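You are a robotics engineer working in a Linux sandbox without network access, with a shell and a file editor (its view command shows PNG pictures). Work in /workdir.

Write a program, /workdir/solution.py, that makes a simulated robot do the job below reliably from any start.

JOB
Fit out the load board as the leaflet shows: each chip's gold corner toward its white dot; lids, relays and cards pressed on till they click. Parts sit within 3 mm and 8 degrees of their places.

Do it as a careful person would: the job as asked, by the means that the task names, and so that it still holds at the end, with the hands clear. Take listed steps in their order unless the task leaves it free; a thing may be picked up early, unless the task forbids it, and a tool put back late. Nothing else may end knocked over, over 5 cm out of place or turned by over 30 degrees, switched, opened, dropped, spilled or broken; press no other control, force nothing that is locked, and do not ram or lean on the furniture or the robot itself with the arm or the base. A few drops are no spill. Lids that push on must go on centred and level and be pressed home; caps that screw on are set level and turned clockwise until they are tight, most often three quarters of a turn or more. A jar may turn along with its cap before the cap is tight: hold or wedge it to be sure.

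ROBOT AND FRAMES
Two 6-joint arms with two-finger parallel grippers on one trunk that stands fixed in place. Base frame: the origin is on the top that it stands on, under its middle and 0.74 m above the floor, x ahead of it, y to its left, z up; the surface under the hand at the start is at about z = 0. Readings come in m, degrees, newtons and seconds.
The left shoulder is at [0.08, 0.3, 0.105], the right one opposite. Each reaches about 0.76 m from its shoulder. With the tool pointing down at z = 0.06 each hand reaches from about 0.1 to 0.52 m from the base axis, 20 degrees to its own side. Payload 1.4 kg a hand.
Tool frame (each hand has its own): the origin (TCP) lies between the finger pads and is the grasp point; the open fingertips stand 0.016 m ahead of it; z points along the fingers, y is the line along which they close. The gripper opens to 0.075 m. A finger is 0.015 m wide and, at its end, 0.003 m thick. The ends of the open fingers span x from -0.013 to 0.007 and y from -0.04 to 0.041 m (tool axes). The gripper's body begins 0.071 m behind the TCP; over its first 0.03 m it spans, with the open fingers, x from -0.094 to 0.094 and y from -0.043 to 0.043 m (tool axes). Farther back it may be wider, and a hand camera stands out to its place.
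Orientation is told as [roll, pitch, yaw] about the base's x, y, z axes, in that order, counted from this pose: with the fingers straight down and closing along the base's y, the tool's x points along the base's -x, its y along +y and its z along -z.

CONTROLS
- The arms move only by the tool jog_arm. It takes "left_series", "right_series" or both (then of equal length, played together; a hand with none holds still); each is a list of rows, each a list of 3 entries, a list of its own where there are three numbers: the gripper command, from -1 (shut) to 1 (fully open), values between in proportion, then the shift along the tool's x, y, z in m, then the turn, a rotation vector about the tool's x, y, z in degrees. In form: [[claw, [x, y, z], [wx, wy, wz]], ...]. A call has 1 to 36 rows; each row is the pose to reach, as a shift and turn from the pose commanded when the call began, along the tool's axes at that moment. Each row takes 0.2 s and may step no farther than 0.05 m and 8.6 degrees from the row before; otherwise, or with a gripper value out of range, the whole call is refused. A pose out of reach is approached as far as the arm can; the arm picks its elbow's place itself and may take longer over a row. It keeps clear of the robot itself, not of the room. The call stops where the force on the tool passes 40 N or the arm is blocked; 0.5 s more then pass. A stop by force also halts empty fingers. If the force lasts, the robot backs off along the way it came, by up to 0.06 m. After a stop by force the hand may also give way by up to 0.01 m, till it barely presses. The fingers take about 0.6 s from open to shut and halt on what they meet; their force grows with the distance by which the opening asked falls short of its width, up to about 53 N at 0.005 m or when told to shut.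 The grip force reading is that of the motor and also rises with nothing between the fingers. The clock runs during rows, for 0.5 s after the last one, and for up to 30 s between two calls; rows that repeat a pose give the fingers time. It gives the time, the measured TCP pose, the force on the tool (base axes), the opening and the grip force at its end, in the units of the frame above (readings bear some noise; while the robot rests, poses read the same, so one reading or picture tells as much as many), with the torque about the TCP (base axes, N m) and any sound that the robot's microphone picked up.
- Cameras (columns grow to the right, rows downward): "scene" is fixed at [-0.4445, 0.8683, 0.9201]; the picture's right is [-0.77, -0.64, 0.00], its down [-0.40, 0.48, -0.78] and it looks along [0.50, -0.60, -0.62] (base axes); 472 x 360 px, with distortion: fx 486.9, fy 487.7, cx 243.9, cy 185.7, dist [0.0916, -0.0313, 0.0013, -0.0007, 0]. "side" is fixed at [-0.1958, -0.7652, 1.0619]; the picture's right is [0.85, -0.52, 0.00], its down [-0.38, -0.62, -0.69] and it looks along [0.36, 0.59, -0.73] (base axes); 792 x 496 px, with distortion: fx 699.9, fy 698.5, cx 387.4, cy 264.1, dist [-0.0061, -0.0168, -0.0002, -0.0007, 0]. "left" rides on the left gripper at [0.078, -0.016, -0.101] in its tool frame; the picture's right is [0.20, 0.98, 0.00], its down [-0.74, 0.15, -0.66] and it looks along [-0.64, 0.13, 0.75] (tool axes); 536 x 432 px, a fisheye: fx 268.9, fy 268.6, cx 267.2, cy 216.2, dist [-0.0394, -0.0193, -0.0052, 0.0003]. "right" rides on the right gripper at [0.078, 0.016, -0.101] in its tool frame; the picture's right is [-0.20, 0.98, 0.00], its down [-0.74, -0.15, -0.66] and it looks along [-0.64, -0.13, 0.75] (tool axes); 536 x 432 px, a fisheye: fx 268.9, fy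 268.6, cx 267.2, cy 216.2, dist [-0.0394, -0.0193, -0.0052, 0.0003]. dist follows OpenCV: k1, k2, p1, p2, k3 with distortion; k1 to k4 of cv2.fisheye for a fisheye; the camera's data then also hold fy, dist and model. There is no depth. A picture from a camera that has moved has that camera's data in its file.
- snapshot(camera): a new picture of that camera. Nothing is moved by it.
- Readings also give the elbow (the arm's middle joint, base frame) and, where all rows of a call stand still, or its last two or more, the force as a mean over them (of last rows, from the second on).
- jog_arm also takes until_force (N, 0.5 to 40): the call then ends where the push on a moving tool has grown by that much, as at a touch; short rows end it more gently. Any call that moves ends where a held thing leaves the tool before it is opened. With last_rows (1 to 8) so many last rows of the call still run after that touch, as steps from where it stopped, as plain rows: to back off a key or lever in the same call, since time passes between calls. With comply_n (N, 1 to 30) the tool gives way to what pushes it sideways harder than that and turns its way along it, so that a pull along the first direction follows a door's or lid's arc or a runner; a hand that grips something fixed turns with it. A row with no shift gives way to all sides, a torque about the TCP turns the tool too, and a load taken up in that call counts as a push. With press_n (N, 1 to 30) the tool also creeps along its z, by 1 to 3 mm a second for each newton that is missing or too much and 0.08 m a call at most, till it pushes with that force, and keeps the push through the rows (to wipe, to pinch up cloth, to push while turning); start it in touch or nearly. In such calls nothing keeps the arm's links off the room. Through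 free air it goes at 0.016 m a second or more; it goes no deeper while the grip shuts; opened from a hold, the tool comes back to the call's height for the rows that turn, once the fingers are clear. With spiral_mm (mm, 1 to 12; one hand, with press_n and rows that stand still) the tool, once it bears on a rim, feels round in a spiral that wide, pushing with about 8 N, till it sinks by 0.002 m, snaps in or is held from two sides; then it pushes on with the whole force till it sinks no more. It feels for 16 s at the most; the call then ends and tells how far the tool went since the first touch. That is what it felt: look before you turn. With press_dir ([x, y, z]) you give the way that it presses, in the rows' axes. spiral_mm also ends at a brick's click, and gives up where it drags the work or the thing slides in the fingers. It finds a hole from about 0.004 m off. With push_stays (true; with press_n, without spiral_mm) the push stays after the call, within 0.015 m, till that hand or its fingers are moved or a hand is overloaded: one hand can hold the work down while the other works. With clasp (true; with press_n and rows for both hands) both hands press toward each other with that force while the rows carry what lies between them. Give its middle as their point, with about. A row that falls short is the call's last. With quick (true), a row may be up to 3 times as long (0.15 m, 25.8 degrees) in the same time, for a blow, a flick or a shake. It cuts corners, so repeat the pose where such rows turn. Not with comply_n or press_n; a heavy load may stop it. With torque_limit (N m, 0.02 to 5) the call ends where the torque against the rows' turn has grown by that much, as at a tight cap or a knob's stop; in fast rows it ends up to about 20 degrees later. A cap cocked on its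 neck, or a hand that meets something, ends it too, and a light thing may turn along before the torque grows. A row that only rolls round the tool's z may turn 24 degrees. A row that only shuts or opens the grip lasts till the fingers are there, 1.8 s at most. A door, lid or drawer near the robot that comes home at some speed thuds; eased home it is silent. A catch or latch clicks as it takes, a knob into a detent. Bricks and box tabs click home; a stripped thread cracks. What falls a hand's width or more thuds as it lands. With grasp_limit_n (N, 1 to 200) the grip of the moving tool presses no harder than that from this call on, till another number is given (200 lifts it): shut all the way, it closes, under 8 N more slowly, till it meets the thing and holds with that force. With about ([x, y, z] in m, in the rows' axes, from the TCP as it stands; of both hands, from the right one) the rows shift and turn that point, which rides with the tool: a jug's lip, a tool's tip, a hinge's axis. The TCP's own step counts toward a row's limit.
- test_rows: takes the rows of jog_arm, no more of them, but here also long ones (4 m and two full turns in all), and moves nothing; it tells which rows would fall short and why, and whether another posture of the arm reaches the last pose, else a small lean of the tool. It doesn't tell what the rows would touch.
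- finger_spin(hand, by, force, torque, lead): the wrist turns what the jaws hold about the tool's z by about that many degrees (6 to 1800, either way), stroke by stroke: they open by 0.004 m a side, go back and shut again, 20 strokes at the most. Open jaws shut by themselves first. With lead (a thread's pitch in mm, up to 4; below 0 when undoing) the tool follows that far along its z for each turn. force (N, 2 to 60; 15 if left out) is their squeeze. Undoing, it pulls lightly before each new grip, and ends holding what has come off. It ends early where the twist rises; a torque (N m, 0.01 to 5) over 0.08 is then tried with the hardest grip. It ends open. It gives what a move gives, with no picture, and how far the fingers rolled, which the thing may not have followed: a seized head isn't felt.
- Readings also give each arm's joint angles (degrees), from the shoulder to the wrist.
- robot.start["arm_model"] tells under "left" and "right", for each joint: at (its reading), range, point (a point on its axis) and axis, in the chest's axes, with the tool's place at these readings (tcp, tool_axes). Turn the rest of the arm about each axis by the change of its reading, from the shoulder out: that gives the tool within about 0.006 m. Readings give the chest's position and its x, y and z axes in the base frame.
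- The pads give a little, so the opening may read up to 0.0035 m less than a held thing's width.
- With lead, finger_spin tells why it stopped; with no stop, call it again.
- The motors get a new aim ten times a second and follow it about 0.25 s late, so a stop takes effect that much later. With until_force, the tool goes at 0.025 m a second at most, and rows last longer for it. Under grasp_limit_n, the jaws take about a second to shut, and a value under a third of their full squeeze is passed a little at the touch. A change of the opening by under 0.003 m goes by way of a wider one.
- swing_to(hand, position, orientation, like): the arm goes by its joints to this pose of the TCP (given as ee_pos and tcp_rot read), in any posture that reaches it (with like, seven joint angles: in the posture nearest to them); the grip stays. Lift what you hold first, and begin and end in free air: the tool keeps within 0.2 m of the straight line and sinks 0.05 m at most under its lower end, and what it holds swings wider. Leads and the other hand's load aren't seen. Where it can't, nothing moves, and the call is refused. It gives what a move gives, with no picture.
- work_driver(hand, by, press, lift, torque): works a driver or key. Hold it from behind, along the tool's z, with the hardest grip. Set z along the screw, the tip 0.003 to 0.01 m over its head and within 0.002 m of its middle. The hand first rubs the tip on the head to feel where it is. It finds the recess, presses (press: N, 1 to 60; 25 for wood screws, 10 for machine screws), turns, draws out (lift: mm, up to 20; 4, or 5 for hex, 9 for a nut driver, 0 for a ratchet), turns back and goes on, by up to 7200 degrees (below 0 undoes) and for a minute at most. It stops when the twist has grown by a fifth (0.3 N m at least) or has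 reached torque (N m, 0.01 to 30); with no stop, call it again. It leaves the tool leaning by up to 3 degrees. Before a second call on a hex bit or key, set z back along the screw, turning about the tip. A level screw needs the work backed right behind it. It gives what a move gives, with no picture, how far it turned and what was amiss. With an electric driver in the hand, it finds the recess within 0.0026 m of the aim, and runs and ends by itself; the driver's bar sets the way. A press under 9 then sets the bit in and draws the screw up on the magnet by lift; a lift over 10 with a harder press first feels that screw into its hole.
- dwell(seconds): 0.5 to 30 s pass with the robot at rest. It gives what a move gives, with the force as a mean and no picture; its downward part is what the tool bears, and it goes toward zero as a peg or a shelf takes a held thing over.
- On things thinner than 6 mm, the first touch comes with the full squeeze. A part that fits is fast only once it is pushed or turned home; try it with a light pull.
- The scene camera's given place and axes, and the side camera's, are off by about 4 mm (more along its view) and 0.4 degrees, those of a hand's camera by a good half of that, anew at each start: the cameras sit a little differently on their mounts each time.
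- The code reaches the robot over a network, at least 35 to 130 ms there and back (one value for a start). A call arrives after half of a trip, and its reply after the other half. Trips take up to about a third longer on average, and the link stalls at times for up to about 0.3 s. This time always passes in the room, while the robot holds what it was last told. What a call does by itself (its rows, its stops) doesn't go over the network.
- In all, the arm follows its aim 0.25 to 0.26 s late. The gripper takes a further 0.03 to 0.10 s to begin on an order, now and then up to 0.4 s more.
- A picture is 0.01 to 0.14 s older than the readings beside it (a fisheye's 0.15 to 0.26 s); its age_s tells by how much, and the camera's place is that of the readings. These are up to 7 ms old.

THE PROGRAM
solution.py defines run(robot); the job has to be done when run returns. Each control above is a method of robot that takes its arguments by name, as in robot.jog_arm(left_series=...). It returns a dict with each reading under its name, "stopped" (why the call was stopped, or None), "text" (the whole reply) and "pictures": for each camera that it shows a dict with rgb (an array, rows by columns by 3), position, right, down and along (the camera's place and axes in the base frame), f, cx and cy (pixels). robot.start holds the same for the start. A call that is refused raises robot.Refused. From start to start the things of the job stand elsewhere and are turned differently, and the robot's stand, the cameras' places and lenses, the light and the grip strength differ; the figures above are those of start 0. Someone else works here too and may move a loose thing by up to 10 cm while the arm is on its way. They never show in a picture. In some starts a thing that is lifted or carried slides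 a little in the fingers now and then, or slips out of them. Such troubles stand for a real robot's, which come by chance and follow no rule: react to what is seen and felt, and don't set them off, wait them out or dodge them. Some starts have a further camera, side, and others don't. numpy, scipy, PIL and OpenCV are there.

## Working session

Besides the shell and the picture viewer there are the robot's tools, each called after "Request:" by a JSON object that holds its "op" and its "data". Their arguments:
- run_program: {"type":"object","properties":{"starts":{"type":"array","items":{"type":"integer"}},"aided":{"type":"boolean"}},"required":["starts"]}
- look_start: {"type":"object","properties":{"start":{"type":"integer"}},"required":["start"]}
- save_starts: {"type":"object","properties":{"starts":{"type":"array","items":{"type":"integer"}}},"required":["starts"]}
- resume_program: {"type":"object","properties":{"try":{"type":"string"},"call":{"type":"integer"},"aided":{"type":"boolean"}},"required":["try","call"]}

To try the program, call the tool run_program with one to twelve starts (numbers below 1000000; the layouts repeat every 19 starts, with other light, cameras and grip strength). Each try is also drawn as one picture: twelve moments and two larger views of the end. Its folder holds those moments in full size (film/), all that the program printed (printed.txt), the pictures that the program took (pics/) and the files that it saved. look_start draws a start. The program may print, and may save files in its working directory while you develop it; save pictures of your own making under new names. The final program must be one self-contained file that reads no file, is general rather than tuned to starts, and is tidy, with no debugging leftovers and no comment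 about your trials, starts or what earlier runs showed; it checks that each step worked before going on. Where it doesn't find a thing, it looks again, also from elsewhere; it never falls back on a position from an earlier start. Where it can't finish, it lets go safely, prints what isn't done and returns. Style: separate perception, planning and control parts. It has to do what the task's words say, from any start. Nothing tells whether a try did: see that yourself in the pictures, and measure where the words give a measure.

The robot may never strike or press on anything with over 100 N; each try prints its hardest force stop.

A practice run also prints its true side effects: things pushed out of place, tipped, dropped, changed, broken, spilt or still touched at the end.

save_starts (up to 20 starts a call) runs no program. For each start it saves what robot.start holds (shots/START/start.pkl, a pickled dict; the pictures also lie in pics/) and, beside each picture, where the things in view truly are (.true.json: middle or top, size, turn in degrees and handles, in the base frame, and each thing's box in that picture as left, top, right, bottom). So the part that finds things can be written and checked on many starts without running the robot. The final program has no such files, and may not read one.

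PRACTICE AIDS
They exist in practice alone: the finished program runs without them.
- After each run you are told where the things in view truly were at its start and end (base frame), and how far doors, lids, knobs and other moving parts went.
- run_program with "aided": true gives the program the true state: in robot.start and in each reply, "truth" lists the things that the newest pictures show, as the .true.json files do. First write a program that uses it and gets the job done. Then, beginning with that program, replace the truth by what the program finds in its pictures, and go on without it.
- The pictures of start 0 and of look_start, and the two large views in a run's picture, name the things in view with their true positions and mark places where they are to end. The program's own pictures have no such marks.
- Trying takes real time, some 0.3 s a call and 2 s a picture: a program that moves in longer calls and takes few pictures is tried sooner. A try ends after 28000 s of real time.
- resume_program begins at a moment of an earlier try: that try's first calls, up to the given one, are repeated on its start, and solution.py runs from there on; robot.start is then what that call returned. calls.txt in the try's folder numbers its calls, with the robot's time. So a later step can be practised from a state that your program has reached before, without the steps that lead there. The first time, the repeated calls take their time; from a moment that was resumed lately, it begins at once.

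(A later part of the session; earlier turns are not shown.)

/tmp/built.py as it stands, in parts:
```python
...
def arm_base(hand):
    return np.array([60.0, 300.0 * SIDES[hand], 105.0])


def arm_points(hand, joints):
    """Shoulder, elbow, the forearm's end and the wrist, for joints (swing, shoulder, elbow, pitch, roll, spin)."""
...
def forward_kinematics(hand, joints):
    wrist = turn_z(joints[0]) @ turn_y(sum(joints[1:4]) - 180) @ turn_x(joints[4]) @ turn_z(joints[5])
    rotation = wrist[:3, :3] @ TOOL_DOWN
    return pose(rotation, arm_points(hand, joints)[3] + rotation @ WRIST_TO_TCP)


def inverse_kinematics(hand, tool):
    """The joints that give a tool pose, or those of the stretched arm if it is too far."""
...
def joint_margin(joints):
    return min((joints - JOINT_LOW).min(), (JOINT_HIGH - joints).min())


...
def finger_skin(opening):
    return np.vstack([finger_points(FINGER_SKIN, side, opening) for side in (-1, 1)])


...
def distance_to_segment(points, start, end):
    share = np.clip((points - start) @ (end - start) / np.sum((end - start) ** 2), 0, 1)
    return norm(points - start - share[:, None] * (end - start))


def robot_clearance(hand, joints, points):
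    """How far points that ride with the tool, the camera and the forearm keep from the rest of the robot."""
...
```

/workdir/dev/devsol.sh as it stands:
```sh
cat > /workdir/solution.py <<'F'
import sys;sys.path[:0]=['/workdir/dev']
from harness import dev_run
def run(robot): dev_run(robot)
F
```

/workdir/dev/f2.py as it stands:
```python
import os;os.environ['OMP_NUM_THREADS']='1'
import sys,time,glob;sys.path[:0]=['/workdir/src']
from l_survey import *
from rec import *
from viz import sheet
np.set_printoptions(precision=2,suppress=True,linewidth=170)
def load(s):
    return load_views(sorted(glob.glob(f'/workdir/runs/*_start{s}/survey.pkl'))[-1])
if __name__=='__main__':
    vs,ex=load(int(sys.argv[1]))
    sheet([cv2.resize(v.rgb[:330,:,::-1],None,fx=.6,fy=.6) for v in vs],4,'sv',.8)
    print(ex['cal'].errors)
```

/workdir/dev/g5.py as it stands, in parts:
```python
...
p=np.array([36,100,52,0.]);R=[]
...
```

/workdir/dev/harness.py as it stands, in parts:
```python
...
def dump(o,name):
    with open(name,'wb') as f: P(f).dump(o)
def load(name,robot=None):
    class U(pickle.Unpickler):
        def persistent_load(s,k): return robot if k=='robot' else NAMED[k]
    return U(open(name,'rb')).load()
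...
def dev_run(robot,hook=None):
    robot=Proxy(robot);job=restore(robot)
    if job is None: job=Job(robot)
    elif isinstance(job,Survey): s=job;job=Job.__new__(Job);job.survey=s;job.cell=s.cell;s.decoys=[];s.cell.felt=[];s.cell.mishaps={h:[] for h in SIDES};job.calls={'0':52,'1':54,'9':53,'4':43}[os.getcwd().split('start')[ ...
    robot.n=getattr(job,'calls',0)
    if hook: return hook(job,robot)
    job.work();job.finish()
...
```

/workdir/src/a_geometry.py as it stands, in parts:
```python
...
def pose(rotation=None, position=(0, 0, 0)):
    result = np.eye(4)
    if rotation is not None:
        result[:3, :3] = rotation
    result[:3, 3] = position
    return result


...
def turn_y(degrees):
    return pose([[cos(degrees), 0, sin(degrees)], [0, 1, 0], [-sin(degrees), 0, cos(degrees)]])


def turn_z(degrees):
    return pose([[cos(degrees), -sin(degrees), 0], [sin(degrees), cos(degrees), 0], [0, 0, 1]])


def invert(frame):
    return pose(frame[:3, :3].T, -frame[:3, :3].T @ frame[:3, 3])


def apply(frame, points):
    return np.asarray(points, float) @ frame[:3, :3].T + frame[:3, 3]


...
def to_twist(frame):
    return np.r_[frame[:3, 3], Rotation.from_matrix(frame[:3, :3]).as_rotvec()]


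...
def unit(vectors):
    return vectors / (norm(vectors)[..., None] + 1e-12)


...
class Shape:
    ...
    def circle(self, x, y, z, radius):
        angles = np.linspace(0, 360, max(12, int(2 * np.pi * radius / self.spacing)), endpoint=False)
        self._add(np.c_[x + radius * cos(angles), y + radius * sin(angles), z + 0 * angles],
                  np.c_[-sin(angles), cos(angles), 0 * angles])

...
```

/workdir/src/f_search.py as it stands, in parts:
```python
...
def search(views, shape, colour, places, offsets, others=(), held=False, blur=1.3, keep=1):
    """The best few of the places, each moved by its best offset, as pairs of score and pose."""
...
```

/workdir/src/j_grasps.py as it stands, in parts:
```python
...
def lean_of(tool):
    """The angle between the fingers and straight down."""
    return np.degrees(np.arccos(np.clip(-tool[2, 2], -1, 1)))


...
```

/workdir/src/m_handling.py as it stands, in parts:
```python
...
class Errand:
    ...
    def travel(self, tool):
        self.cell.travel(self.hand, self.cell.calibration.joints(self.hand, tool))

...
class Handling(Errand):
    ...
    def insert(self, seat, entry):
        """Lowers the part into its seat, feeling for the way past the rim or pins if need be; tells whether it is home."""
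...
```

```bash
cd /workdir; cat > dev/p3.py <<'E'
from harness import *
import re,collections
R=pickle.load(open('/workdir/dev/probe2.pkl','rb'));out=[]
for t,op,c,tx in R:
    j=inverse_kinematics('right',t);tool=t;chain=arm_points('right',j)
    fg=apply(t,finger_skin(op));bd=apply(t,BODY_SKIN);cam=apply(t,CAMERA_BALLS)
    foot=lambda p:(abs(p-arm_base('right')*(1,1,0))-ARM_FOOT).max(1).min()
    link=lambda p:(distance_to_segment(p,*chain[:2])-LINK_RADIUS).min()
    m=re.search(r'row ([\d, ]+) \(row (\d).*?short by ([\d.]+) m and ([\d.]+)',tx)
    out.append((c,'ok' if not m else 'r%s s%4.0f'%(m[1].replace(' ',''),1000*float(m[3])),op,'foot %4.0f %4.0f link %4.0f %4.0f %4.0f'%(foot(fg),foot(bd),link(fg),link(bd),link(cam)-17),t[:3,3].round(),round(lean_of(t)),j.round()))
out.sort(key=lambda r:-r[0])
for r in out[:45]:print('%5.1f'%r[0],*r[1:])
print('...')
for r in out[45:]:
    if r[1]=='ok' or r[1].startswith('r2') and int(r[1][4:])<6:print('%5.1f'%r[0],*r[1:])
E
python dev/p3.py
```

```text
  7.2 r2 s  28 0.0 foot    7   56 link   20   17   10 [ 117. -385.   49.] 3 [-66. -25. 142.  66.   0. -23.]
  6.7 r2 s  37 0.0 foot    7   34 link   39   39   23 [ 116. -384.   35.] 22 [-60.  -3. 136.  68.  -4. -25.]
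  4.7 r2 s  26 0.0 foot    5   39 link   25    9   42 [ 118. -395.   38.] 18 [-62. -24. 143.  68.  16.  69.]
  3.5 ok 30.0 foot    4   34 link   35   39   23 [ 119. -395.   38.] 22 [-50.  -2. 134.  70.   4.  39.]
  3.2 r2 s  22 0.0 foot    3   35 link   11    7    9 [ 118. -367.   33.] 35 [-14. -14. 145.  69. -29. -50.]
  2.9 r2 s  32 30.0 foot    3   49 link    9    8   49 [ 118. -394.   42.] 6 [-43. -26. 144.  67.   3.  62.]
  2.7 r2 s  19 0.0 foot    3   42 link   38   38   11 [ 118. -388.   36.] 31 [-33.  -6. 139.  68. -23. -35.]
  2.4 r1,2 s   2 0.0 foot    2   27 link   41   33   79 [ 114. -388.   33.] 33 [-60.  -2. 135.  77.  16.  84.]
  2.3 ok 30.0 foot    2   39 link   16   22   37 [ 116. -382.   49.] 29 [-65.  -9. 136.  76.  19.  62.]
  2.3 r2 s  12 0.0 foot    2   49 link   36   39   16 [ 116. -389.   48.] 26 [-41.  -9. 137.  70. -19. -33.]
  2.1 r2 s   8 0.0 foot    2   25 link   31   21   54 [ 113. -382.   31.] 26 [-52.  -6. 138.  72.  11.  66.]
  1.9 r1 s   2 0.0 foot    2   38 link   39   35   53 [ 111. -391.   44.] 32 [-60.   0. 132.  77.  13.  61.]
  1.7 r2 s  35 30.0 foot    2   43 link    8   10   56 [ 118. -385.   43.] 12 [-42. -22. 142.  71.   5.  67.]
  1.3 r2 s  37 30.0 foot    1   43 link    3    5   17 [ 115. -375.   41.] 15 [-34. -16. 142.  69.  -0.  42.]
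  1.0 r1,2 s   2 0.0 foot    1   39 link   14    9   68 [ 112. -371.   50.] 23 [-52. -21. 140.  79.  14.  87.]
  0.8 r2 s  34 0.0 foot    5   56 link    5    1    6 [ 118. -370.   45.] 0 [-62. -32. 146.  66.   0. -24.]
  0.5 r2 s  29 0.0 foot    1   51 link   28   27   12 [ 111. -393.   48.] 7 [-72. -19. 140.  67.   1. -20.]
  0.2 r2 s  44 0.0 foot    2   51 link   13    0   33 [ 111. -383.   47.] 9 [-46. -26. 143.  70.   5.  55.]
  0.2 r2 s  59 0.0 foot    2   35 link   16    0   73 [ 116. -379.   32.] 26 [-10. -14. 147.  71.  -9.  71.]
 -0.2 r2 s  21 0.0 foot   -0   52 link   14    2    5 [ 109. -393.   42.] 1 [-46. -29. 145.  64.  -1.  38.]
 -0.5 r2 s  41 0.0 foot    1   35 link   28   29   -1 [ 114. -368.   28.] 22 [-42.  -7. 141.  66. -11. -23.]
 -0.8 ok 30.0 foot   -1   25 link   35   37   29 [ 115. -391.   28.] 32 [-68.   2. 135.  71.  17.  51.]
 -0.8 r2 s  38 0.0 foot   -1   32 link   19   16   16 [ 108. -374.   33.] 16 [-60. -14. 142.  67.  -6. -29.]
 -0.9 ok 30.0 foot   -1   41 link   30   34   13 [ 115. -395.   46.] 19 [-62. -10. 136.  70.  11.  40.]
 -1.2 r2 s  43 0.0 foot    8   57 link   13   -1   33 [ 118. -383.   49.] 5 [-32. -29. 144.  69.  -2.  51.]
 -1.3 r2 s  41 30.0 foot    2   46 link   -1   -1    8 [ 113. -375.   41.] 9 [-37. -22. 144.  68.   0.  40.]
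 -1.3 r1,2 s   4 0.0 foot   -1   20 link   29   23   59 [ 116. -367.   27.] 31 [-61.   3. 137.  71.  -5. -47.]
 -1.4 r2 s  23 0.0 foot   -1   45 link   19   19   20 [ 108. -379.   45.] 16 [-56. -16. 140.  69. -10. -32.]
 -1.8 ok 0.0 foot   -2   41 link   28   26    0 [ 113. -378.   40.] 27 [-34.  -1. 137.  71.  -5.  27.]
 -1.9 r2 s  42 0.0 foot   -2   27 link   46   44   28 [ 117. -395.   40.] 35 [-87.   8. 133.  71.  14. -17.]
 -2.1 r1,2 s  12 0.0 foot   -2   34 link   23    8   68 [ 112. -369.   26.] 26 [-25.  -9. 144.  71.   0.  72.]
 -2.5 r2 s  57 0.0 foot   -2   35 link   15   -2   37 [ 112. -383.   37.] 27 [ -7. -14. 148.  69. -15.  49.]
 -2.5 ok 30.0 foot   -3   26 link   13   18   15 [ 116. -373.   44.] 28 [-65.  -9. 138.  73.  18.  51.]
 -2.6 r1,2 s  12 0.0 foot   -1   35 link    4   -3  108 [ 110. -379.   29.] 26 [-36. -16. 144.  77.   2. 112.]
 -2.6 ok 0.0 foot   -3   22 link   34   29    2 [ 114. -383.   26.] 24 [-64.  -5. 139.  66.  13.  39.]
 -2.7 r2 s  58 0.0 foot   -3   29 link   10    3   36 [ 107. -368.   43.] 25 [-58. -15. 141.  75.  14.  63.]
 -2.7 r2 s  19 0.0 foot    7   53 link   34   37   -3 [ 118. -388.   49.] 14 [-47. -17. 139.  67. -11. -19.]
 -3.0 r2 s  26 0.0 foot   -3   39 link   35   44   -3 [ 109. -381.   45.] 23 [-52.  -4. 136.  71.  -7. -14.]
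 -3.1 r1,2 s   2 0.0 foot   -3   45 link   31   24   69 [ 112. -380.   46.] 29 [-32.  -4. 137.  77.  -0.  66.]
 -3.4 r1,2 s   4 30.0 foot   -3   30 link    3   12   43 [ 105. -369.   50.] 31 [-61.  -8. 137.  78.  15.  66.]
 -3.4 r2 s  36 0.0 foot   -3   37 link   14    5   24 [ 107. -388.   30.] 22 [-45. -23. 146.  64. -21. -49.]
 -3.6 r2 s  15 0.0 foot   -4   50 link   20   19   18 [ 108. -383.   47.] 21 [-45. -18. 141.  70. -18. -38.]
 -3.7 r2 s  39 0.0 foot   -4   31 link   28   18   43 [ 108. -390.   27.] 18 [-60. -13. 141.  65. -12. -46.]
 -3.8 r2 s  36 0.0 foot   -2   40 link   -2   -4    2 [ 109. -375.   36.] 18 [-41. -37. 149.  65. -17. -37.]
 -3.9 r2 s  33 0.0 foot   -1   47 link   23   23   -4 [ 109. -386.   42.] 7 [-61. -22. 142.  65.  -4. -18.]
...
 -5.1 ok 0.0 foot   -5   36 link   27   20    0 [ 107. -392.   36.] 12 [-58. -16. 141.  66.   5.  35.]
 -6.9 r2 s   4 0.0 foot   -7   37 link   22    9    2 [ 106. -390.   31.] 15 [-38. -15. 144.  64.  -6.  32.]
 -8.3 ok 30.0 foot   -8   46 link    9    8   -1 [ 105. -392.   41.] 7 [-59. -25. 144.  65.   6.  38.]
 -8.4 ok 0.0 foot   -3   39 link   53   60   -8 [ 112. -394.   36.] 30 [-45.   6. 133.  70. -12.  -4.]
 -9.3 ok 30.0 foot   -9   16 link   13   13    6 [ 113. -369.   31.] 34 [-74.  -6. 141.  70.  23.  53.]
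-14.8 ok 30.0 foot  -15   40 link   38   51  -13 [ 104. -393.   48.] 27 [-51.   1. 132.  72.  -6.   9.]
-18.3 ok 0.0 foot  -18   27 link   33   32    1 [  97. -385.   36.] 33 [-44.   6. 135.  72.  -5.  25.]
```

```bash
cd /workdir; cat > dev/p4.py <<'E'
from harness import *
import re,collections
R=pickle.load(open('/workdir/dev/probe2.pkl','rb'));B=[];OK=[]
for t,op,c,tx in R:
    m=re.search(r'row ([\d, ]+) \(row (\d): (.*?); short by ([\d.]+) m and ([\d.]+)',tx)
    if not m: OK.append((t,op))
    elif m[1]=='2' and 'body' in m[3]:
        s=1000*float(m[4]);B.append((pose(position=unit(np.array([25,0,60.]))*s)@t,op,s))
print(len(B),len(OK))
rows=[]
for t,op,s in B:
    j=inverse_kinematics('right',t);chain=arm_points('right',j);sw=invert(pose(position=arm_base('right')*(1,1,0))@turn_z(j[0]))
    rows.append((j[5],op,s,t[:3,3].round(),j.round(),'cam',apply(sw@t,(78,16,-101)).round(),'back',apply(sw@t,(-90,0,-80)).round(),(apply(t,(-90,0,-80))-arm_base('right')*(1,1,0)).round(),(apply(t,(78,16,-101))-arm_base('right')*(1,1,0)).round()))
rows.sort(key=lambda r:r[0])
for r in rows[::4]: print(*r[1:])
P=pickle.load(open('/workdir/dev/probe.pkl','rb'));print(len(P),P[0])
E
python dev/p4.py
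```

```text
240 13
0.0 63.0 [ 135. -395.   97.] [ -56.  -33.  133.   87.  -10. -119.] cam [182.  87. 179.] back [ 88. -54. 193.] [   4. -104.  193.] [ 173. -103.  179.]
30.0 56.0 [ 135. -384.   97.] [-49. -31. 132.  85. -14. -97.] cam [146. 100. 173.] back [114. -65. 197.] [  25. -129.  197.] [171. -46. 173.]
0.0 49.0 [ 137. -387.   79.] [-70. -26. 136.  80.  -0. -80.] cam [126. 123. 178.] back [137. -45. 155.] [   3. -144.  155.] [158. -78. 178.]
30.0 63.0 [ 138. -390.   89.] [-70. -34. 137.  78.   0. -74.] cam [104. 122. 190.] back [136. -44. 169.] [   5. -143.  169.] [150. -56. 190.]
0.0 22.0 [ 124. -389.   60.] [-73. -11. 134.  78.  -2. -70.] cam [128. 117. 155.] back [164. -47. 126.] [   5. -170.  126.] [150. -87. 155.]
30.0 55.0 [ 131. -386.  101.] [-72. -32. 133.  82.   0. -68.] cam [ 95. 119. 203.] back [142. -42. 178.] [   3. -148.  178.] [143. -55. 203.]
30.0 31.0 [ 126. -368.   74.] [-17. -27. 139.  80. -29. -66.] cam [ 78.  72. 127.] back [142. -79. 173.] [ 112. -118.  173.] [ 96.  45. 127.]
30.0 38.0 [ 127. -391.   79.] [-47. -32. 137.  75. -17. -63.] cam [ 91.  91. 152.] back [153. -65. 179.] [  56. -157.  179.] [129.  -5. 152.]
0.0 34.0 [ 127. -391.   78.] [-62. -25. 135.  76.  -7. -60.] cam [ 96. 105. 171.] back [165. -51. 162.] [  32. -169.  162.] [137. -36. 171.]
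0.0 58.0 [ 141. -392.  100.] [-66. -42. 137.  74.   0. -56.] cam [ 67. 110. 194.] back [151. -37. 188.] [  27. -153.  188.] [128. -17. 194.]
0.0 22.0 [ 126. -367.   53.] [-13. -14. 140.  74. -29. -51.] cam [ 65.  60. 117.] back [169. -73. 130.] [ 148. -110.  130.] [ 77.  44. 117.]
0.0 38.0 [ 122. -366.   72.] [-13. -45. 145.  76. -29. -50.] cam [ 34.  60. 124.] back [125. -73. 179.] [106. -98. 179.] [ 46.  51. 124.]
0.0 56.0 [ 137. -385.   91.] [-78. -26. 135.  78.   9. -48.] cam [ 72. 111. 206.] back [167. -20. 152.] [  13. -167.  152.] [123. -49. 206.]
30.0 36.0 [ 119. -394.   63.] [-57. -12. 133.  75. -11. -44.] cam [ 90.  82. 159.] back [197. -47. 133.] [  67. -192.  133.] [117. -31. 159.]
30.0 38.0 [ 134. -378.   68.] [-25. -38. 143.  70. -23. -42.] cam [ 47.  60. 130.] back [156. -63. 172.] [ 114. -124.  172.] [ 68.  34. 130.]
0.0 45.0 [ 128. -389.   69.] [-35. -37. 142.  69. -21. -40.] cam [ 49.  60. 135.] back [164. -59. 172.] [ 101. -142.  172.] [ 75.  21. 135.]
0.0 19.0 [ 125. -388.   54.] [-32.  -7. 135.  73. -23. -37.] cam [ 77.  53. 138.] back [203. -59. 116.] [ 141. -158.  116.] [ 94.   4. 138.]
0.0 54.0 [ 122. -385.   75.] [-68. -29. 138.  72.  -0. -35.] cam [ 49.  83. 177.] back [177. -26. 154.] [  43. -174.  154.] [ 95. -13. 177.]
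0.0 38.0 [ 122. -374.   68.] [-56. -15. 134.  76.  -5. -33.] cam [ 67.  74. 175.] back [191. -32. 129.] [  81. -176.  129.] [ 99. -13. 175.]
0.0 32.0 [ 124. -384.   69.] [-25. -28. 140.  71. -25. -32.] cam [ 41.  43. 142.] back [177. -58. 156.] [ 135. -128.  156.] [ 55.  22. 142.]
0.0 19.0 [ 106. -392.   62.] [-56.  -3. 131.  77. -12. -30.] cam [ 85.  60. 167.] back [209. -40. 109.] [  83. -196.  109.] [ 97. -37. 167.]
30.0 45.0 [ 118. -391.   75.] [-67. -27. 136.  72.  -2. -29.] cam [ 50.  72. 177.] back [188. -25. 154.] [  51. -182.  154.] [ 86. -17. 177.]
30.0 36.0 [ 129. -382.   77.] [-53. -36. 139.  70.  -5. -29.] cam [ 35.  67. 164.] back [175. -31. 169.] [  81. -158.  169.] [ 75.  12. 164.]
0.0 37.0 [ 130. -384.   69.] [-57.  -5. 129.  77.  -3. -28.] cam [ 89.  69. 183.] back [213. -26. 116.] [  95. -193.  116.] [106. -37. 183.]
0.0 34.0 [ 120. -394.   66.] [-47. -20. 136.  71. -14. -27.] cam [ 58.  52. 158.] back [199. -41. 143.] [ 106. -174.  143.] [ 77.  -7. 158.]
0.0 41.0 [ 130. -368.   65.] [-39.  -8. 133.  76. -10. -26.] cam [ 69.  55. 173.] back [203. -35. 118.] [ 137. -154.  118.] [ 89.  -0. 173.]
0.0 28.0 [ 109. -370.   67.] [-38. -32. 141.  73. -14. -24.] cam [ 20.  46. 156.] back [167. -40. 150.] [ 107. -135.  150.] [ 44.  23. 156.]
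0.0 33.0 [ 121. -386.   72.] [-57. -22. 135.  73.  -4. -22.] cam [ 49.  57. 176.] back [196. -23. 146.] [  86. -178.  146.] [ 74. -11. 176.]
0.0 42.0 [ 133. -395.   79.] [-82.   3. 128.  80.  16. -21.] cam [102.  73. 207.] back [211.   8.  94.] [  36. -208.   94.] [ 86. -92. 207.]
30.0 52.0 [ 127. -387.   74.] [-55. -23. 135.  72.  -3. -18.] cam [ 48.  50. 177.] back [201. -19. 149.] [  99. -176.  149.] [ 68. -11. 177.]
0.0 38.0 [ 113. -394.   62.] [-50.   1. 129.  77. -11. -17.] cam [ 85.  38. 175.] back [221. -31.  98.] [ 118. -189.   98.] [ 83. -41. 175.]
0.0 26.0 [ 119. -381.   69.] [-50.  -5. 131.  77.  -7. -16.] cam [ 71.  42. 185.] back [211. -23. 113.] [ 119. -176.  113.] [ 78. -27. 185.]
0.0 41.0 [ 117. -395.   76.] [-65. -19. 133.  73.   0. -13.] cam [ 49.  43. 185.] back [206.  -9. 145.] [  79. -191.  145.] [ 60. -26. 185.]
0.0 45.0 [ 123. -372.   80.] [-64.   2. 128.  82.   7.  -5.] cam [ 81.  35. 208.] back [209.   7.  99.] [  98. -185.   99.] [ 67. -58. 208.]
0.0 21.0 [ 119. -394.   57.] [-51.  -6. 132.  72.  -5.  -2.] cam [ 66.  15. 175.] back [220. -10. 106.] [ 131. -176.  106.] [ 53. -42. 175.]
30.0 15.0 [ 114. -393.   55.] [-37.   0. 132.  74. -13.   5.] cam [ 71. -10. 177.] back [213. -15.  84.] [ 161. -141.   84.] [ 51. -50. 177.]
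0.0 16.0 [ 116. -380.   61.] [-30.   1. 133.  76. -10.  13.] cam [ 70. -24. 187.] back [202.  -5.  82.] [ 172. -107.   82.] [ 48. -56. 187.]
0.0 38.0 [ 112. -393.   61.] [-40. -13. 136.  72.  -7.  22.] cam [ 50. -38. 179.] back [200.   6. 113.] [ 156. -125.  113.] [ 13. -61. 179.]
30.0 37.0 [ 118. -367.   64.] [-38.   4. 130.  80.   0.  24.] cam [ 79. -34. 192.] back [200.  18.  84.] [ 170. -107.   84.] [ 42. -75. 192.]
30.0 60.0 [ 128. -391.   94.] [-45. -34. 135.  73.   1.  25.] cam [ 24. -36. 185.] back [184.  21. 184.] [ 145. -115.  184.] [ -9. -42. 185.]
0.0 49.0 [ 124. -389.   80.] [-48. -28. 135.  72.   2.  28.] cam [ 33. -39. 180.] back [189.  25. 161.] [ 146. -123.  161.] [ -7. -51. 180.]
0.0 4.0 [ 107. -390.   35.] [-38. -15. 143.  65.  -6.  32.] cam [ 44. -58. 153.] back [184.  15.  90.] [ 154. -102.   90.] [ -2. -73. 153.]
0.0 21.0 [ 117. -393.   61.] [-44. -28. 140.  68.  -1.  35.] cam [ 34. -59. 163.] back [180.  25. 139.] [ 148. -106.  139.] [-16. -66. 163.]
30.0 54.0 [ 126. -380.   97.] [-39. -36. 135.  76.   2.  36.] cam [ 21. -57. 190.] back [167.  30. 184.] [149. -82. 184.] [-19. -57. 190.]
0.0 37.0 [ 114. -373.   82.] [-61. -12. 131.  82.  14.  39.] cam [ 56. -48. 191.] back [187.  49. 143.] [ 133. -141.  143.] [-15. -72. 191.]
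30.0 31.0 [ 119. -389.   61.] [-29.   0. 132.  78.  -8.  40.] cam [ 88. -74. 187.] back [190.  18.  88.] [176. -75.  88.] [  41. -107.  187.]
30.0 63.0 [ 127. -385.   90.] [-36. -29. 134.  77.   0.  43.] cam [ 40. -71. 193.] back [173.  32. 168.] [159. -77. 168.] [ -9. -81. 193.]
30.0 53.0 [ 128. -391.   95.] [-32. -31. 134.  77.  -3.  48.] cam [ 43. -83. 198.] back [167.  30. 171.] [157. -64. 171.] [ -8. -93. 198.]
30.0 59.0 [ 131. -388.   95.] [-36. -34. 135.  76.   2.  48.] cam [ 40. -79. 191.] back [164.  37. 181.] [154. -68. 181.] [-15. -87. 191.]
30.0 55.0 [ 138. -386.   88.] [-43. -37. 137.  73.   8.  53.] cam [ 46. -77. 173.] back [160.  49. 184.] [150. -73. 184.] [-19. -88. 173.]
30.0 49.0 [ 120. -368.   72.] [-60. -16. 135.  80.  18.  54.] cam [ 58. -65. 166.] back [170.  62. 149.] [ 139. -115.  149.] [-27. -83. 166.]
0.0 63.0 [ 125. -391.   92.] [-27. -29. 135.  79.  -6.  56.] cam [ 53. -99. 203.] back [155.  30. 160.] [152. -43. 160.] [   3. -112.  203.]
30.0 32.0 [ 130. -394.   72.] [-40. -26. 136.  74.   3.  59.] cam [ 68. -92. 173.] back [168.  44. 152.] [157. -73. 152.] [  -6. -114.  173.]
0.0 50.0 [ 121. -389.   93.] [-52. -18. 129.  84.  11.  61.] cam [ 79. -85. 192.] back [173.  56. 173.] [ 151. -102.  173.] [ -18. -115.  192.]
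0.0 8.0 [ 116. -382.   38.] [-52.  -6. 137.  74.  11.  65.] cam [ 92. -90. 137.] back [172.  58. 109.] [152. -99. 109.] [ -14. -127.  137.]
30.0 38.0 [ 114. -385.   70.] [-79. -21. 137.  79.  26.  69.] cam [ 69. -68. 140.] back [153.  77. 167.] [ 105. -136.  167.] [-54. -80. 140.]
30.0 64.0 [ 143. -375.  100.] [-18. -33. 134.  82.  -1.  72.] cam [  68. -112.  205.] back [134.  42. 177.] [141.  -2. 177.] [  30. -128.  205.]
30.0 42.0 [ 132. -386.   64.] [-22. -16. 137.  78.  -4.  74.] cam [  98. -117.  176.] back [146.  38. 126.] [150. -19. 126.] [  47. -145.  176.]
30.0 57.0 [ 137. -371.   94.] [-69. -32. 135.  84.  30.  80.] cam [ 70. -68. 147.] back [124.  83. 205.] [121. -87. 205.] [-39. -90. 147.]
0.0 59.0 [ 134. -392.   99.] [-24. -30. 134.  85.  -4.  89.] cam [ 103. -126.  206.] back [117.  40. 172.] [123. -10. 172.] [  44. -157.  206.]
1126 (array([[   0.22,   -0.92,   -0.31,  173.  ],
       [  -0.97,   -0.24,    0.  , -300.  ],
       [  -0.07,    0.3 ,   -0.95,   32.15],
       [   0.  ,    0.  ,    0.  ,    1.  ]]), array([ 15.42, -15.46, 141.44,  71.55,   4.75,  88.92]), 75, 75, 0)
```

```bash
cd /workdir; grep -l "probe" dev/*.py dev/bak -r | head; python - <<'E'
import pickle,numpy as np,collections
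P=pickle.load(open('dev/probe.pkl','rb'))
print(collections.Counter((p[2]) for p in P).most_common(5),collections.Counter((p[3]) for p in P).most_common(5),collections.Counter(str(p[4])[:30] for p in P).most_common(8))
T=np.array([p[0][:3,3] for p in P]);print(T.min(0),T.max(0));print(collections.Counter(tuple(t[:2].round()) for t in T).most_common(20))
E
ls runs | head -40 | tr '\n' ' '
```

```text
dev/g5.py
dev/p3.py
dev/p4.py
[(75, 607), (25, 519)] [(75, 607), (25, 519)] [('0', 839), ('1', 287)]
[  37.2682086  -300.           15.00528223] [237.         118.04351534  69.79747681]
[((np.float64(176.0), np.float64(-300.0)), 23), ((np.float64(150.0), np.float64(-300.0)), 18), ((np.float64(153.0), np.float64(-300.0)), 17), ((np.float64(162.0), np.float64(-300.0)), 16), ((np.float64(145.0), np.float64(-300.0)), 16), ((np.float64(166.0), np.float64(-300.0)), 16), ((np.float64(146.0), np.float64(-300.0)), 15), ((np.float64(163.0), np.float64(-300.0)), 15), ((np.float64(156.0), np.float64(-300.0)), 15), ((np.float64(155.0), np.float64(-300.0)), 15), ((np.float64(169.0), np.float64(-300.0)), 14), ((np.float64(165.0), np.float64(-300.0)), 14), ((np.float64(170.0), np.float64(-300.0)), 14), ((np.float64(173.0), np.float64(-300.0)), 13), ((np.float64(171.0), np.float64(-300.0)), 13), ((np.float64(158.0), np.float64(-300.0)), 12), ((np.float64(140.0), np.float64(-300.0)), 12), ((np.float64(160.0), np.float64(-300.0)), 11), ((np.float64(187.0), np.float64(-300.0)), 11), ((np.float64(157.0), np.float64(-300.0)), 11)]
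003_start0 004_start0 004_start11 005_start0 005_start1 005_start11 005_start13 005_start18 005_start7 006_start0 006_start1 006_start17 006_start7 007_start0 007_start7 008_start0 009_start0 009_start3 010_start1 010_start10 010_start2 010_start3 010_start4 010_start5 010_start6 010_start8 010_start9 011_start11 011_start12 011_start13 011_start14 011_start15 011_start16 011_start17 011_start18 012_start2 013_start2 014_start0 014_start1 014_start4 
```

```bash
cd /workdir; cat dev/g5.py; cat > dev/p5.py <<'E'
from harness import *
import re
P=pickle.load(open('/workdir/dev/probe.pkl','rb'))
c=np.array([robot_clearance('right',p[1],np.vstack([BODY_SKIN,finger_skin(p[2])])) for p in P]);y=np.array([p[4] for p in P]);near=np.array([p[0][1,3]<-200 for p in P])
for lo,hi in ((-99,-20),(-20,-10),(-10,-5),(-5,0),(0,5),(5,10),(10,20),(20,999)):
    m=(c>=lo)&(c<hi);print(lo,hi,'base',(m&near).sum(),(y[m&near]==1).sum(),'post',(m&~near).sum(),(y[m&~near]==1).sum())
E
python dev/p5.py
```

```text
from f2 import *
import re,pickle
from scipy.optimize import least_squares
D=[]
for tools,t,w in pickle.load(open(glob.glob('/workdir/runs/019_start*/probe.pkl')[0],'rb')):
    m=re.search(r'\(row (\d+): the arm would meet[^;]*; short by ([\d.]+)',t)
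    if m and int(m.group(1))>1 and float(m.group(2))<.012:
        d=unit(tools[0][:3,3]-tools[1][:3,3]);T=pose(position=d*1000*float(m.group(2)))@tools[int(m.group(1))-1];D.append(('left',T,w))
D+=[('right',T,w) for T,j,w,c,post in pickle.load(open('probe.pkl','rb')) if w==c and not post]
pre=[]
for h,T,w in D:
    loc=np.vstack([BODY_SKIN,finger_skin(w)]);j=inverse_kinematics(h,T);hp=apply(T,loc);ap=arm_points(h,j)
    other=min(distance_to_segment(hp,*ap[:2]).min()-LINK_RADIUS,distance_to_segment(apply(T,[CAMERA_MIDDLE*(1,-SIDES[h],1)]),*ap[:2]).min()-LINK_RADIUS-17)
    pre.append((abs(hp-arm_base(h)*(1,1,0)),other,h,T,j))
def box(p,x): d=x[0]-p[:3];return (norm(np.maximum(0,d))+np.minimum(0,d.max(1))).min()-p[3]
r=least_squares(lambda p:[min(box(p,x),x[1]) for x in pre],[36,100,50,10.],loss='soft_l1',f_scale=2);p=r.x;print(p)
G=np.array([(box(p,x),x[1]) for x in pre])
for i in(0,1): g=G[G.argmin(1)==i,i];print(len(g),np.percentile(g,[0,5,25,50,75,95,100]).round(1))
for x,g in zip(pre,G):
    if abs(g.min())>7: print(x[2],g.round(),x[3][:3,3].round(),x[4].round())
print('----')
p=np.array([36,100,52,0.]);R=[]
for x,(h,T,w) in zip(pre,D):
    d=x[0]-p[:3];s=norm(np.maximum(0,d))+np.minimum(0,d.max(1));i=s.argmin();loc=np.vstack([BODY_SKIN,finger_skin(w)])[i]
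    if x[1]>9 and s[i]<30: R.append(np.r_[s[i],d[i],loc[0],abs(loc[1])-w/2,loc[2]])
R=np.array(R)
for ax in range(3):
    Q=R[R[:,1:4].argmax(1)==ax]
    for lo,hi in((10,17),(-5,10),(-30,-5),(-80,-30)):
        q=Q[(Q[:,6]>lo)&(Q[:,6]<=hi)]
        if len(q): print(ax,lo,hi,len(q),np.percentile(q[:,0],[0,25,50,75,100]).round(),np.median(q[:,4:],0))
-99 -20 base 0 0 post 1 1
-20 -10 base 85 0 post 13 13
-10 -5 base 134 0 post 76 76
-5 0 base 341 0 post 161 161
0 5 base 279 0 post 30 30
5 10 base 0 0 post 6 6
10 20 base 0 0 post 0 0
20 999 base 0 0 post 0 0
```

```bash
cd /workdir; cat > solution.py <<'E'
import sys;sys.path.insert(0,'/workdir/dev')
from harness import *
def hook(job,robot):
    cell=job.cell;arm=cell.arms['right']
    cell.travel('right',np.array([0,-15,112,80,0,0.]))
    rng=np.random.default_rng(1);C=[]
    while len(C)<1700:
        o=turn_z(rng.uniform(0,360));o=o@turn_y(rng.uniform(0,50))@invert(o)@turn_z(rng.uniform(0,360))@pose(TOOL_DOWN)
        a=rng.uniform(-85,85);r=rng.uniform(70,175)
        t=pose(position=(60+r*cos(a),-300+r*sin(a),rng.uniform(14,75)))@o
        j=inverse_kinematics('right',t);op=rng.choice([0,35.,70])
        if joint_margin(j)<3: continue
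        c=robot_clearance('right',j,np.vstack([BODY_SKIN,finger_skin(op)]))
        if -14<c<30 and rng.uniform()<(0.4 if c<0 else 1): C.append((t,op,c))
    R=[]
    for t,op,c in C:
        back=invert(forward_kinematics('right',arm.command));rows=[];j=inverse_kinematics('right',t)
        mid=np.array([j[0],15,110,60,j[4],j[5]])
        for q in (forward_kinematics('right',(mid+arm.command)/2),forward_kinematics('right',mid),forward_kinematics('right',(mid+j)/2),t):
            w=to_twist(back@q);rows.append([float(2*op/75-1),(w[:3]/1000).tolist(),np.degrees(w[3:]).tolist()])
        try: r=robot.r.test_rows(right_series=rows);R.append((t,op,c,r['text']))
        except Exception as e: print(e)
    pickle.dump(R,open('/workdir/dev/probe3.pkl','wb'))
def run(robot): dev_run(robot,hook)
E
```

```text
(no output)
```

Request:
{"op": "resume_program", "data": {"try": "028_start32", "call": 50, "aided": true}}

```text
start 32: the program ran to its end; ended at 189 s after 1701 calls; force stops 0; side effects: none; picture: runs/030_start32/film.png
truly, at the start (base frame, m): contact block middle [0.422, -0.011, 0.009], turned 119.0 degrees; chip nest middle [0.495, 0.229, 0.007], turned 139.0 degrees; set-up chip middle [0.297, -0.308, 0.025], turned -90.0 degrees; heat sink middle [0.427, -0.116, 0.014], turned -152.0 degrees; contact block middle [0.159, 0.101, 0.009], turned 148.0 degrees; chip nest middle [0.308, 0.131, 0.007], turned 114.0 degrees; set-up chip middle [0.297, -0.356, 0.025], turned 0.0 degrees; heat sink middle [0.403, -0.487, 0.014], turned -164.0 degrees; socket lid middle [0.375, 0.348, 0.005], turned -55.0 degrees; socket lid middle [0.136, -0.128, 0.005], turned -111.0 degrees; orange relay middle [0.399, -0.197, 0.015], turned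 1.0 degrees; white relay middle [0.107, -0.382, 0.015], turned 56.0 degrees; orange relay middle [0.438, -0.178, 0.015], turned 80.0 degrees; orange relay middle [0.132, -0.247, 0.015], turned 72.0 degrees; red plug-in card middle [0.467, -0.374, 0.004], turned -167.0 degrees; yellow plug-in card middle [0.293, -0.474, 0.004], turned 71.0 degrees
truly, at the end (base frame, m): contact block middle [0.422, -0.011, 0.009], turned 119.0 degrees; chip nest middle [0.495, 0.229, 0.007], turned 139.0 degrees; set-up chip middle [0.297, -0.308, 0.025], turned -90.0 degrees; heat sink middle [0.427, -0.116, 0.014], turned -152.0 degrees; contact block middle [0.159, 0.101, 0.009], turned 148.0 degrees; chip nest middle [0.308, 0.131, 0.007], turned 114.0 degrees; set-up chip middle [0.297, -0.356, 0.025], turned 0.0 degrees; heat sink middle [0.403, -0.487, 0.014], turned -164.0 degrees; socket lid middle [0.375, 0.348, 0.005], turned -55.0 degrees; socket lid middle [0.136, -0.128, 0.005], turned -111.0 degrees; orange relay middle [0.399, -0.197, 0.015], turned 1.0 degrees; white relay middle [0.107, -0.382, 0.015], turned 56.0 degrees; orange relay middle [0.438, -0.178, 0.015], turned 80.0 degrees; orange relay middle [0.132, -0.247, 0.015], turned 72.0 degrees; red plug-in card middle [0.467, -0.374, 0.004], turned -167.0 degrees; yellow plug-in card middle [0.293, -0.474, 0.004], turned 71.0 degrees
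```

```bash
cd /workdir; sh dev/devsol.sh; cat > dev/p6.py <<'E'
from harness import *
import re,collections
R=pickle.load(open('/workdir/dev/probe3.pkl','rb'))
print(collections.Counter(re.sub(r'[-\d.]+','#',r[3])[27:200] for r in R).most_common(12))
lab=lambda tx:1 if 'every row' in tx else 0 if 'no clear posture' in tx and 'body' in tx else -1
y=np.array([lab(r[3]) for r in R]);c=np.array([r[2] for r in R])
for lo,hi in ((-14,-5),(-5,0),(0,5),(5,10),(10,15),(15,20),(20,30)):
    m=(c>=lo)&(c<hi);print(lo,hi,[(y[m]==k).sum() for k in (1,0,-1)])
E
python dev/p6.py
```

```text
[('', 1130), (": row # (row #: the arm would meet the robot's body; short by # m and # degrees; no clear posture reaches the last pose from here; it does with the tool turned by [#, #, #] ", 348), (": row # (row #: the arm would meet the robot's body; short by # m and # degrees; no clear posture reaches the last pose from here)", 127), (": row #, #, # (row #: the arm would meet the robot's body; short by # m and # degrees; no clear posture reaches the last pose from here; it does with the tool turned by [#, ", 22), (': row #, #, # (row #: joint # at its end (# is at the shoulder); short by # m and # degrees; no clear posture reaches the last pose from here; it does with the tool turned b', 18), (": row #, #, # (row #: the arm would meet the robot's body; short by # m and # degrees; no clear posture reaches the last pose from here)", 11), (": row #, #, # (row #: the arm would meet the robot's body; short by # m and # degrees; another posture of the arm reaches the last pose)", 10), (': row #, #, # (row #: joint # at its end (# is at the shoulder); short by # m and # degrees; another posture of the arm reaches the last pose)', 9), (": row #, # (row #: the arm would meet the robot's body; short by #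 m and # degrees; no clear posture reaches the last pose from here; it does with the tool turned by [#, #, ", 8), (": row # (row #: the arm would meet the robot's body; short by # m and # degrees; another posture of the arm reaches the last pose)", 8), (": row #, # (row #: the arm would meet the robot's body; short by # m and # degrees; another posture of the arm reaches the last pose)", 5), (": row #, # (row #: the arm would meet the robot's body; short by # m and # degrees; no clear posture reaches the last pose from here)", 2)]
-14 -5 [np.int64(25), np.int64(191), np.int64(7)]
-5 0 [np.int64(41), np.int64(67), np.int64(4)]
0 5 [np.int64(185), np.int64(97), np.int64(12)]
5 10 [np.int64(180), np.int64(75), np.int64(9)]
10 15 [np.int64(181), np.int64(44), np.int64(8)]
15 20 [np.int64(189), np.int64(31), np.int64(5)]
20 30 [np.int64(329), np.int64(13), np.int64(7)]
```

```bash
cd /workdir; cat > dev/p7.py <<'E'
from harness import *
R=pickle.load(open('/workdir/dev/probe3.pkl','rb'))+pickle.load(open('/workdir/dev/probe2.pkl','rb'))
lab=lambda tx:1 if 'every row' in tx else 0 if 'no clear posture' in tx and 'body' in tx else -1
D=[(t,op,c,lab(tx),inverse_kinematics('right',t)) for t,op,c,tx in R if lab(tx)>=0]
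pickle.dump(D,open('/workdir/dev/probeD.pkl','wb'))
im=np.full((1000,1500,3),255,np.uint8)
J=np.array([d[4] for d in D]);y=np.array([d[3] for d in D]);c=np.array([d[2] for d in D]);T=np.array([d[0][:3,3] for d in D])
F=[('spin',J[:,5],'elbow',J[:,2]),('spin',J[:,5],'pitch',J[:,3]),('spin',J[:,5],'roll',J[:,4]),('elbow',J[:,2],'pitch',J[:,3]),('x',T[:,0],'y',T[:,1]),('spin',J[:,5],'elb+pitch',J[:,2]+J[:,3])]
for k,(a,u,b,v) in enumerate(F):
    ox,oy=500*(k%3),500*(k//3);m=c>3
    for uu,vv,yy in zip(u[m],v[m],y[m]): cv2.circle(im,(int(ox+20+460*(uu-u.min())/np.ptp(u)),int(oy+480-440*(vv-v.min())/np.ptp(v))),3 if yy==0 else 2,(0,160,0) if yy else (0,0,255),-1)
    cv2.putText(im,'%s %.0f..%.0f / %s %.0f..%.0f'%(a,u.min(),u.max(),b,v.min(),v.max()),(ox+10,oy+20),0,.6,(0,0,0))
cv2.imwrite('/workdir/v/sv.png',im)
E
python dev/p7.py
```

```text
(no output)
```

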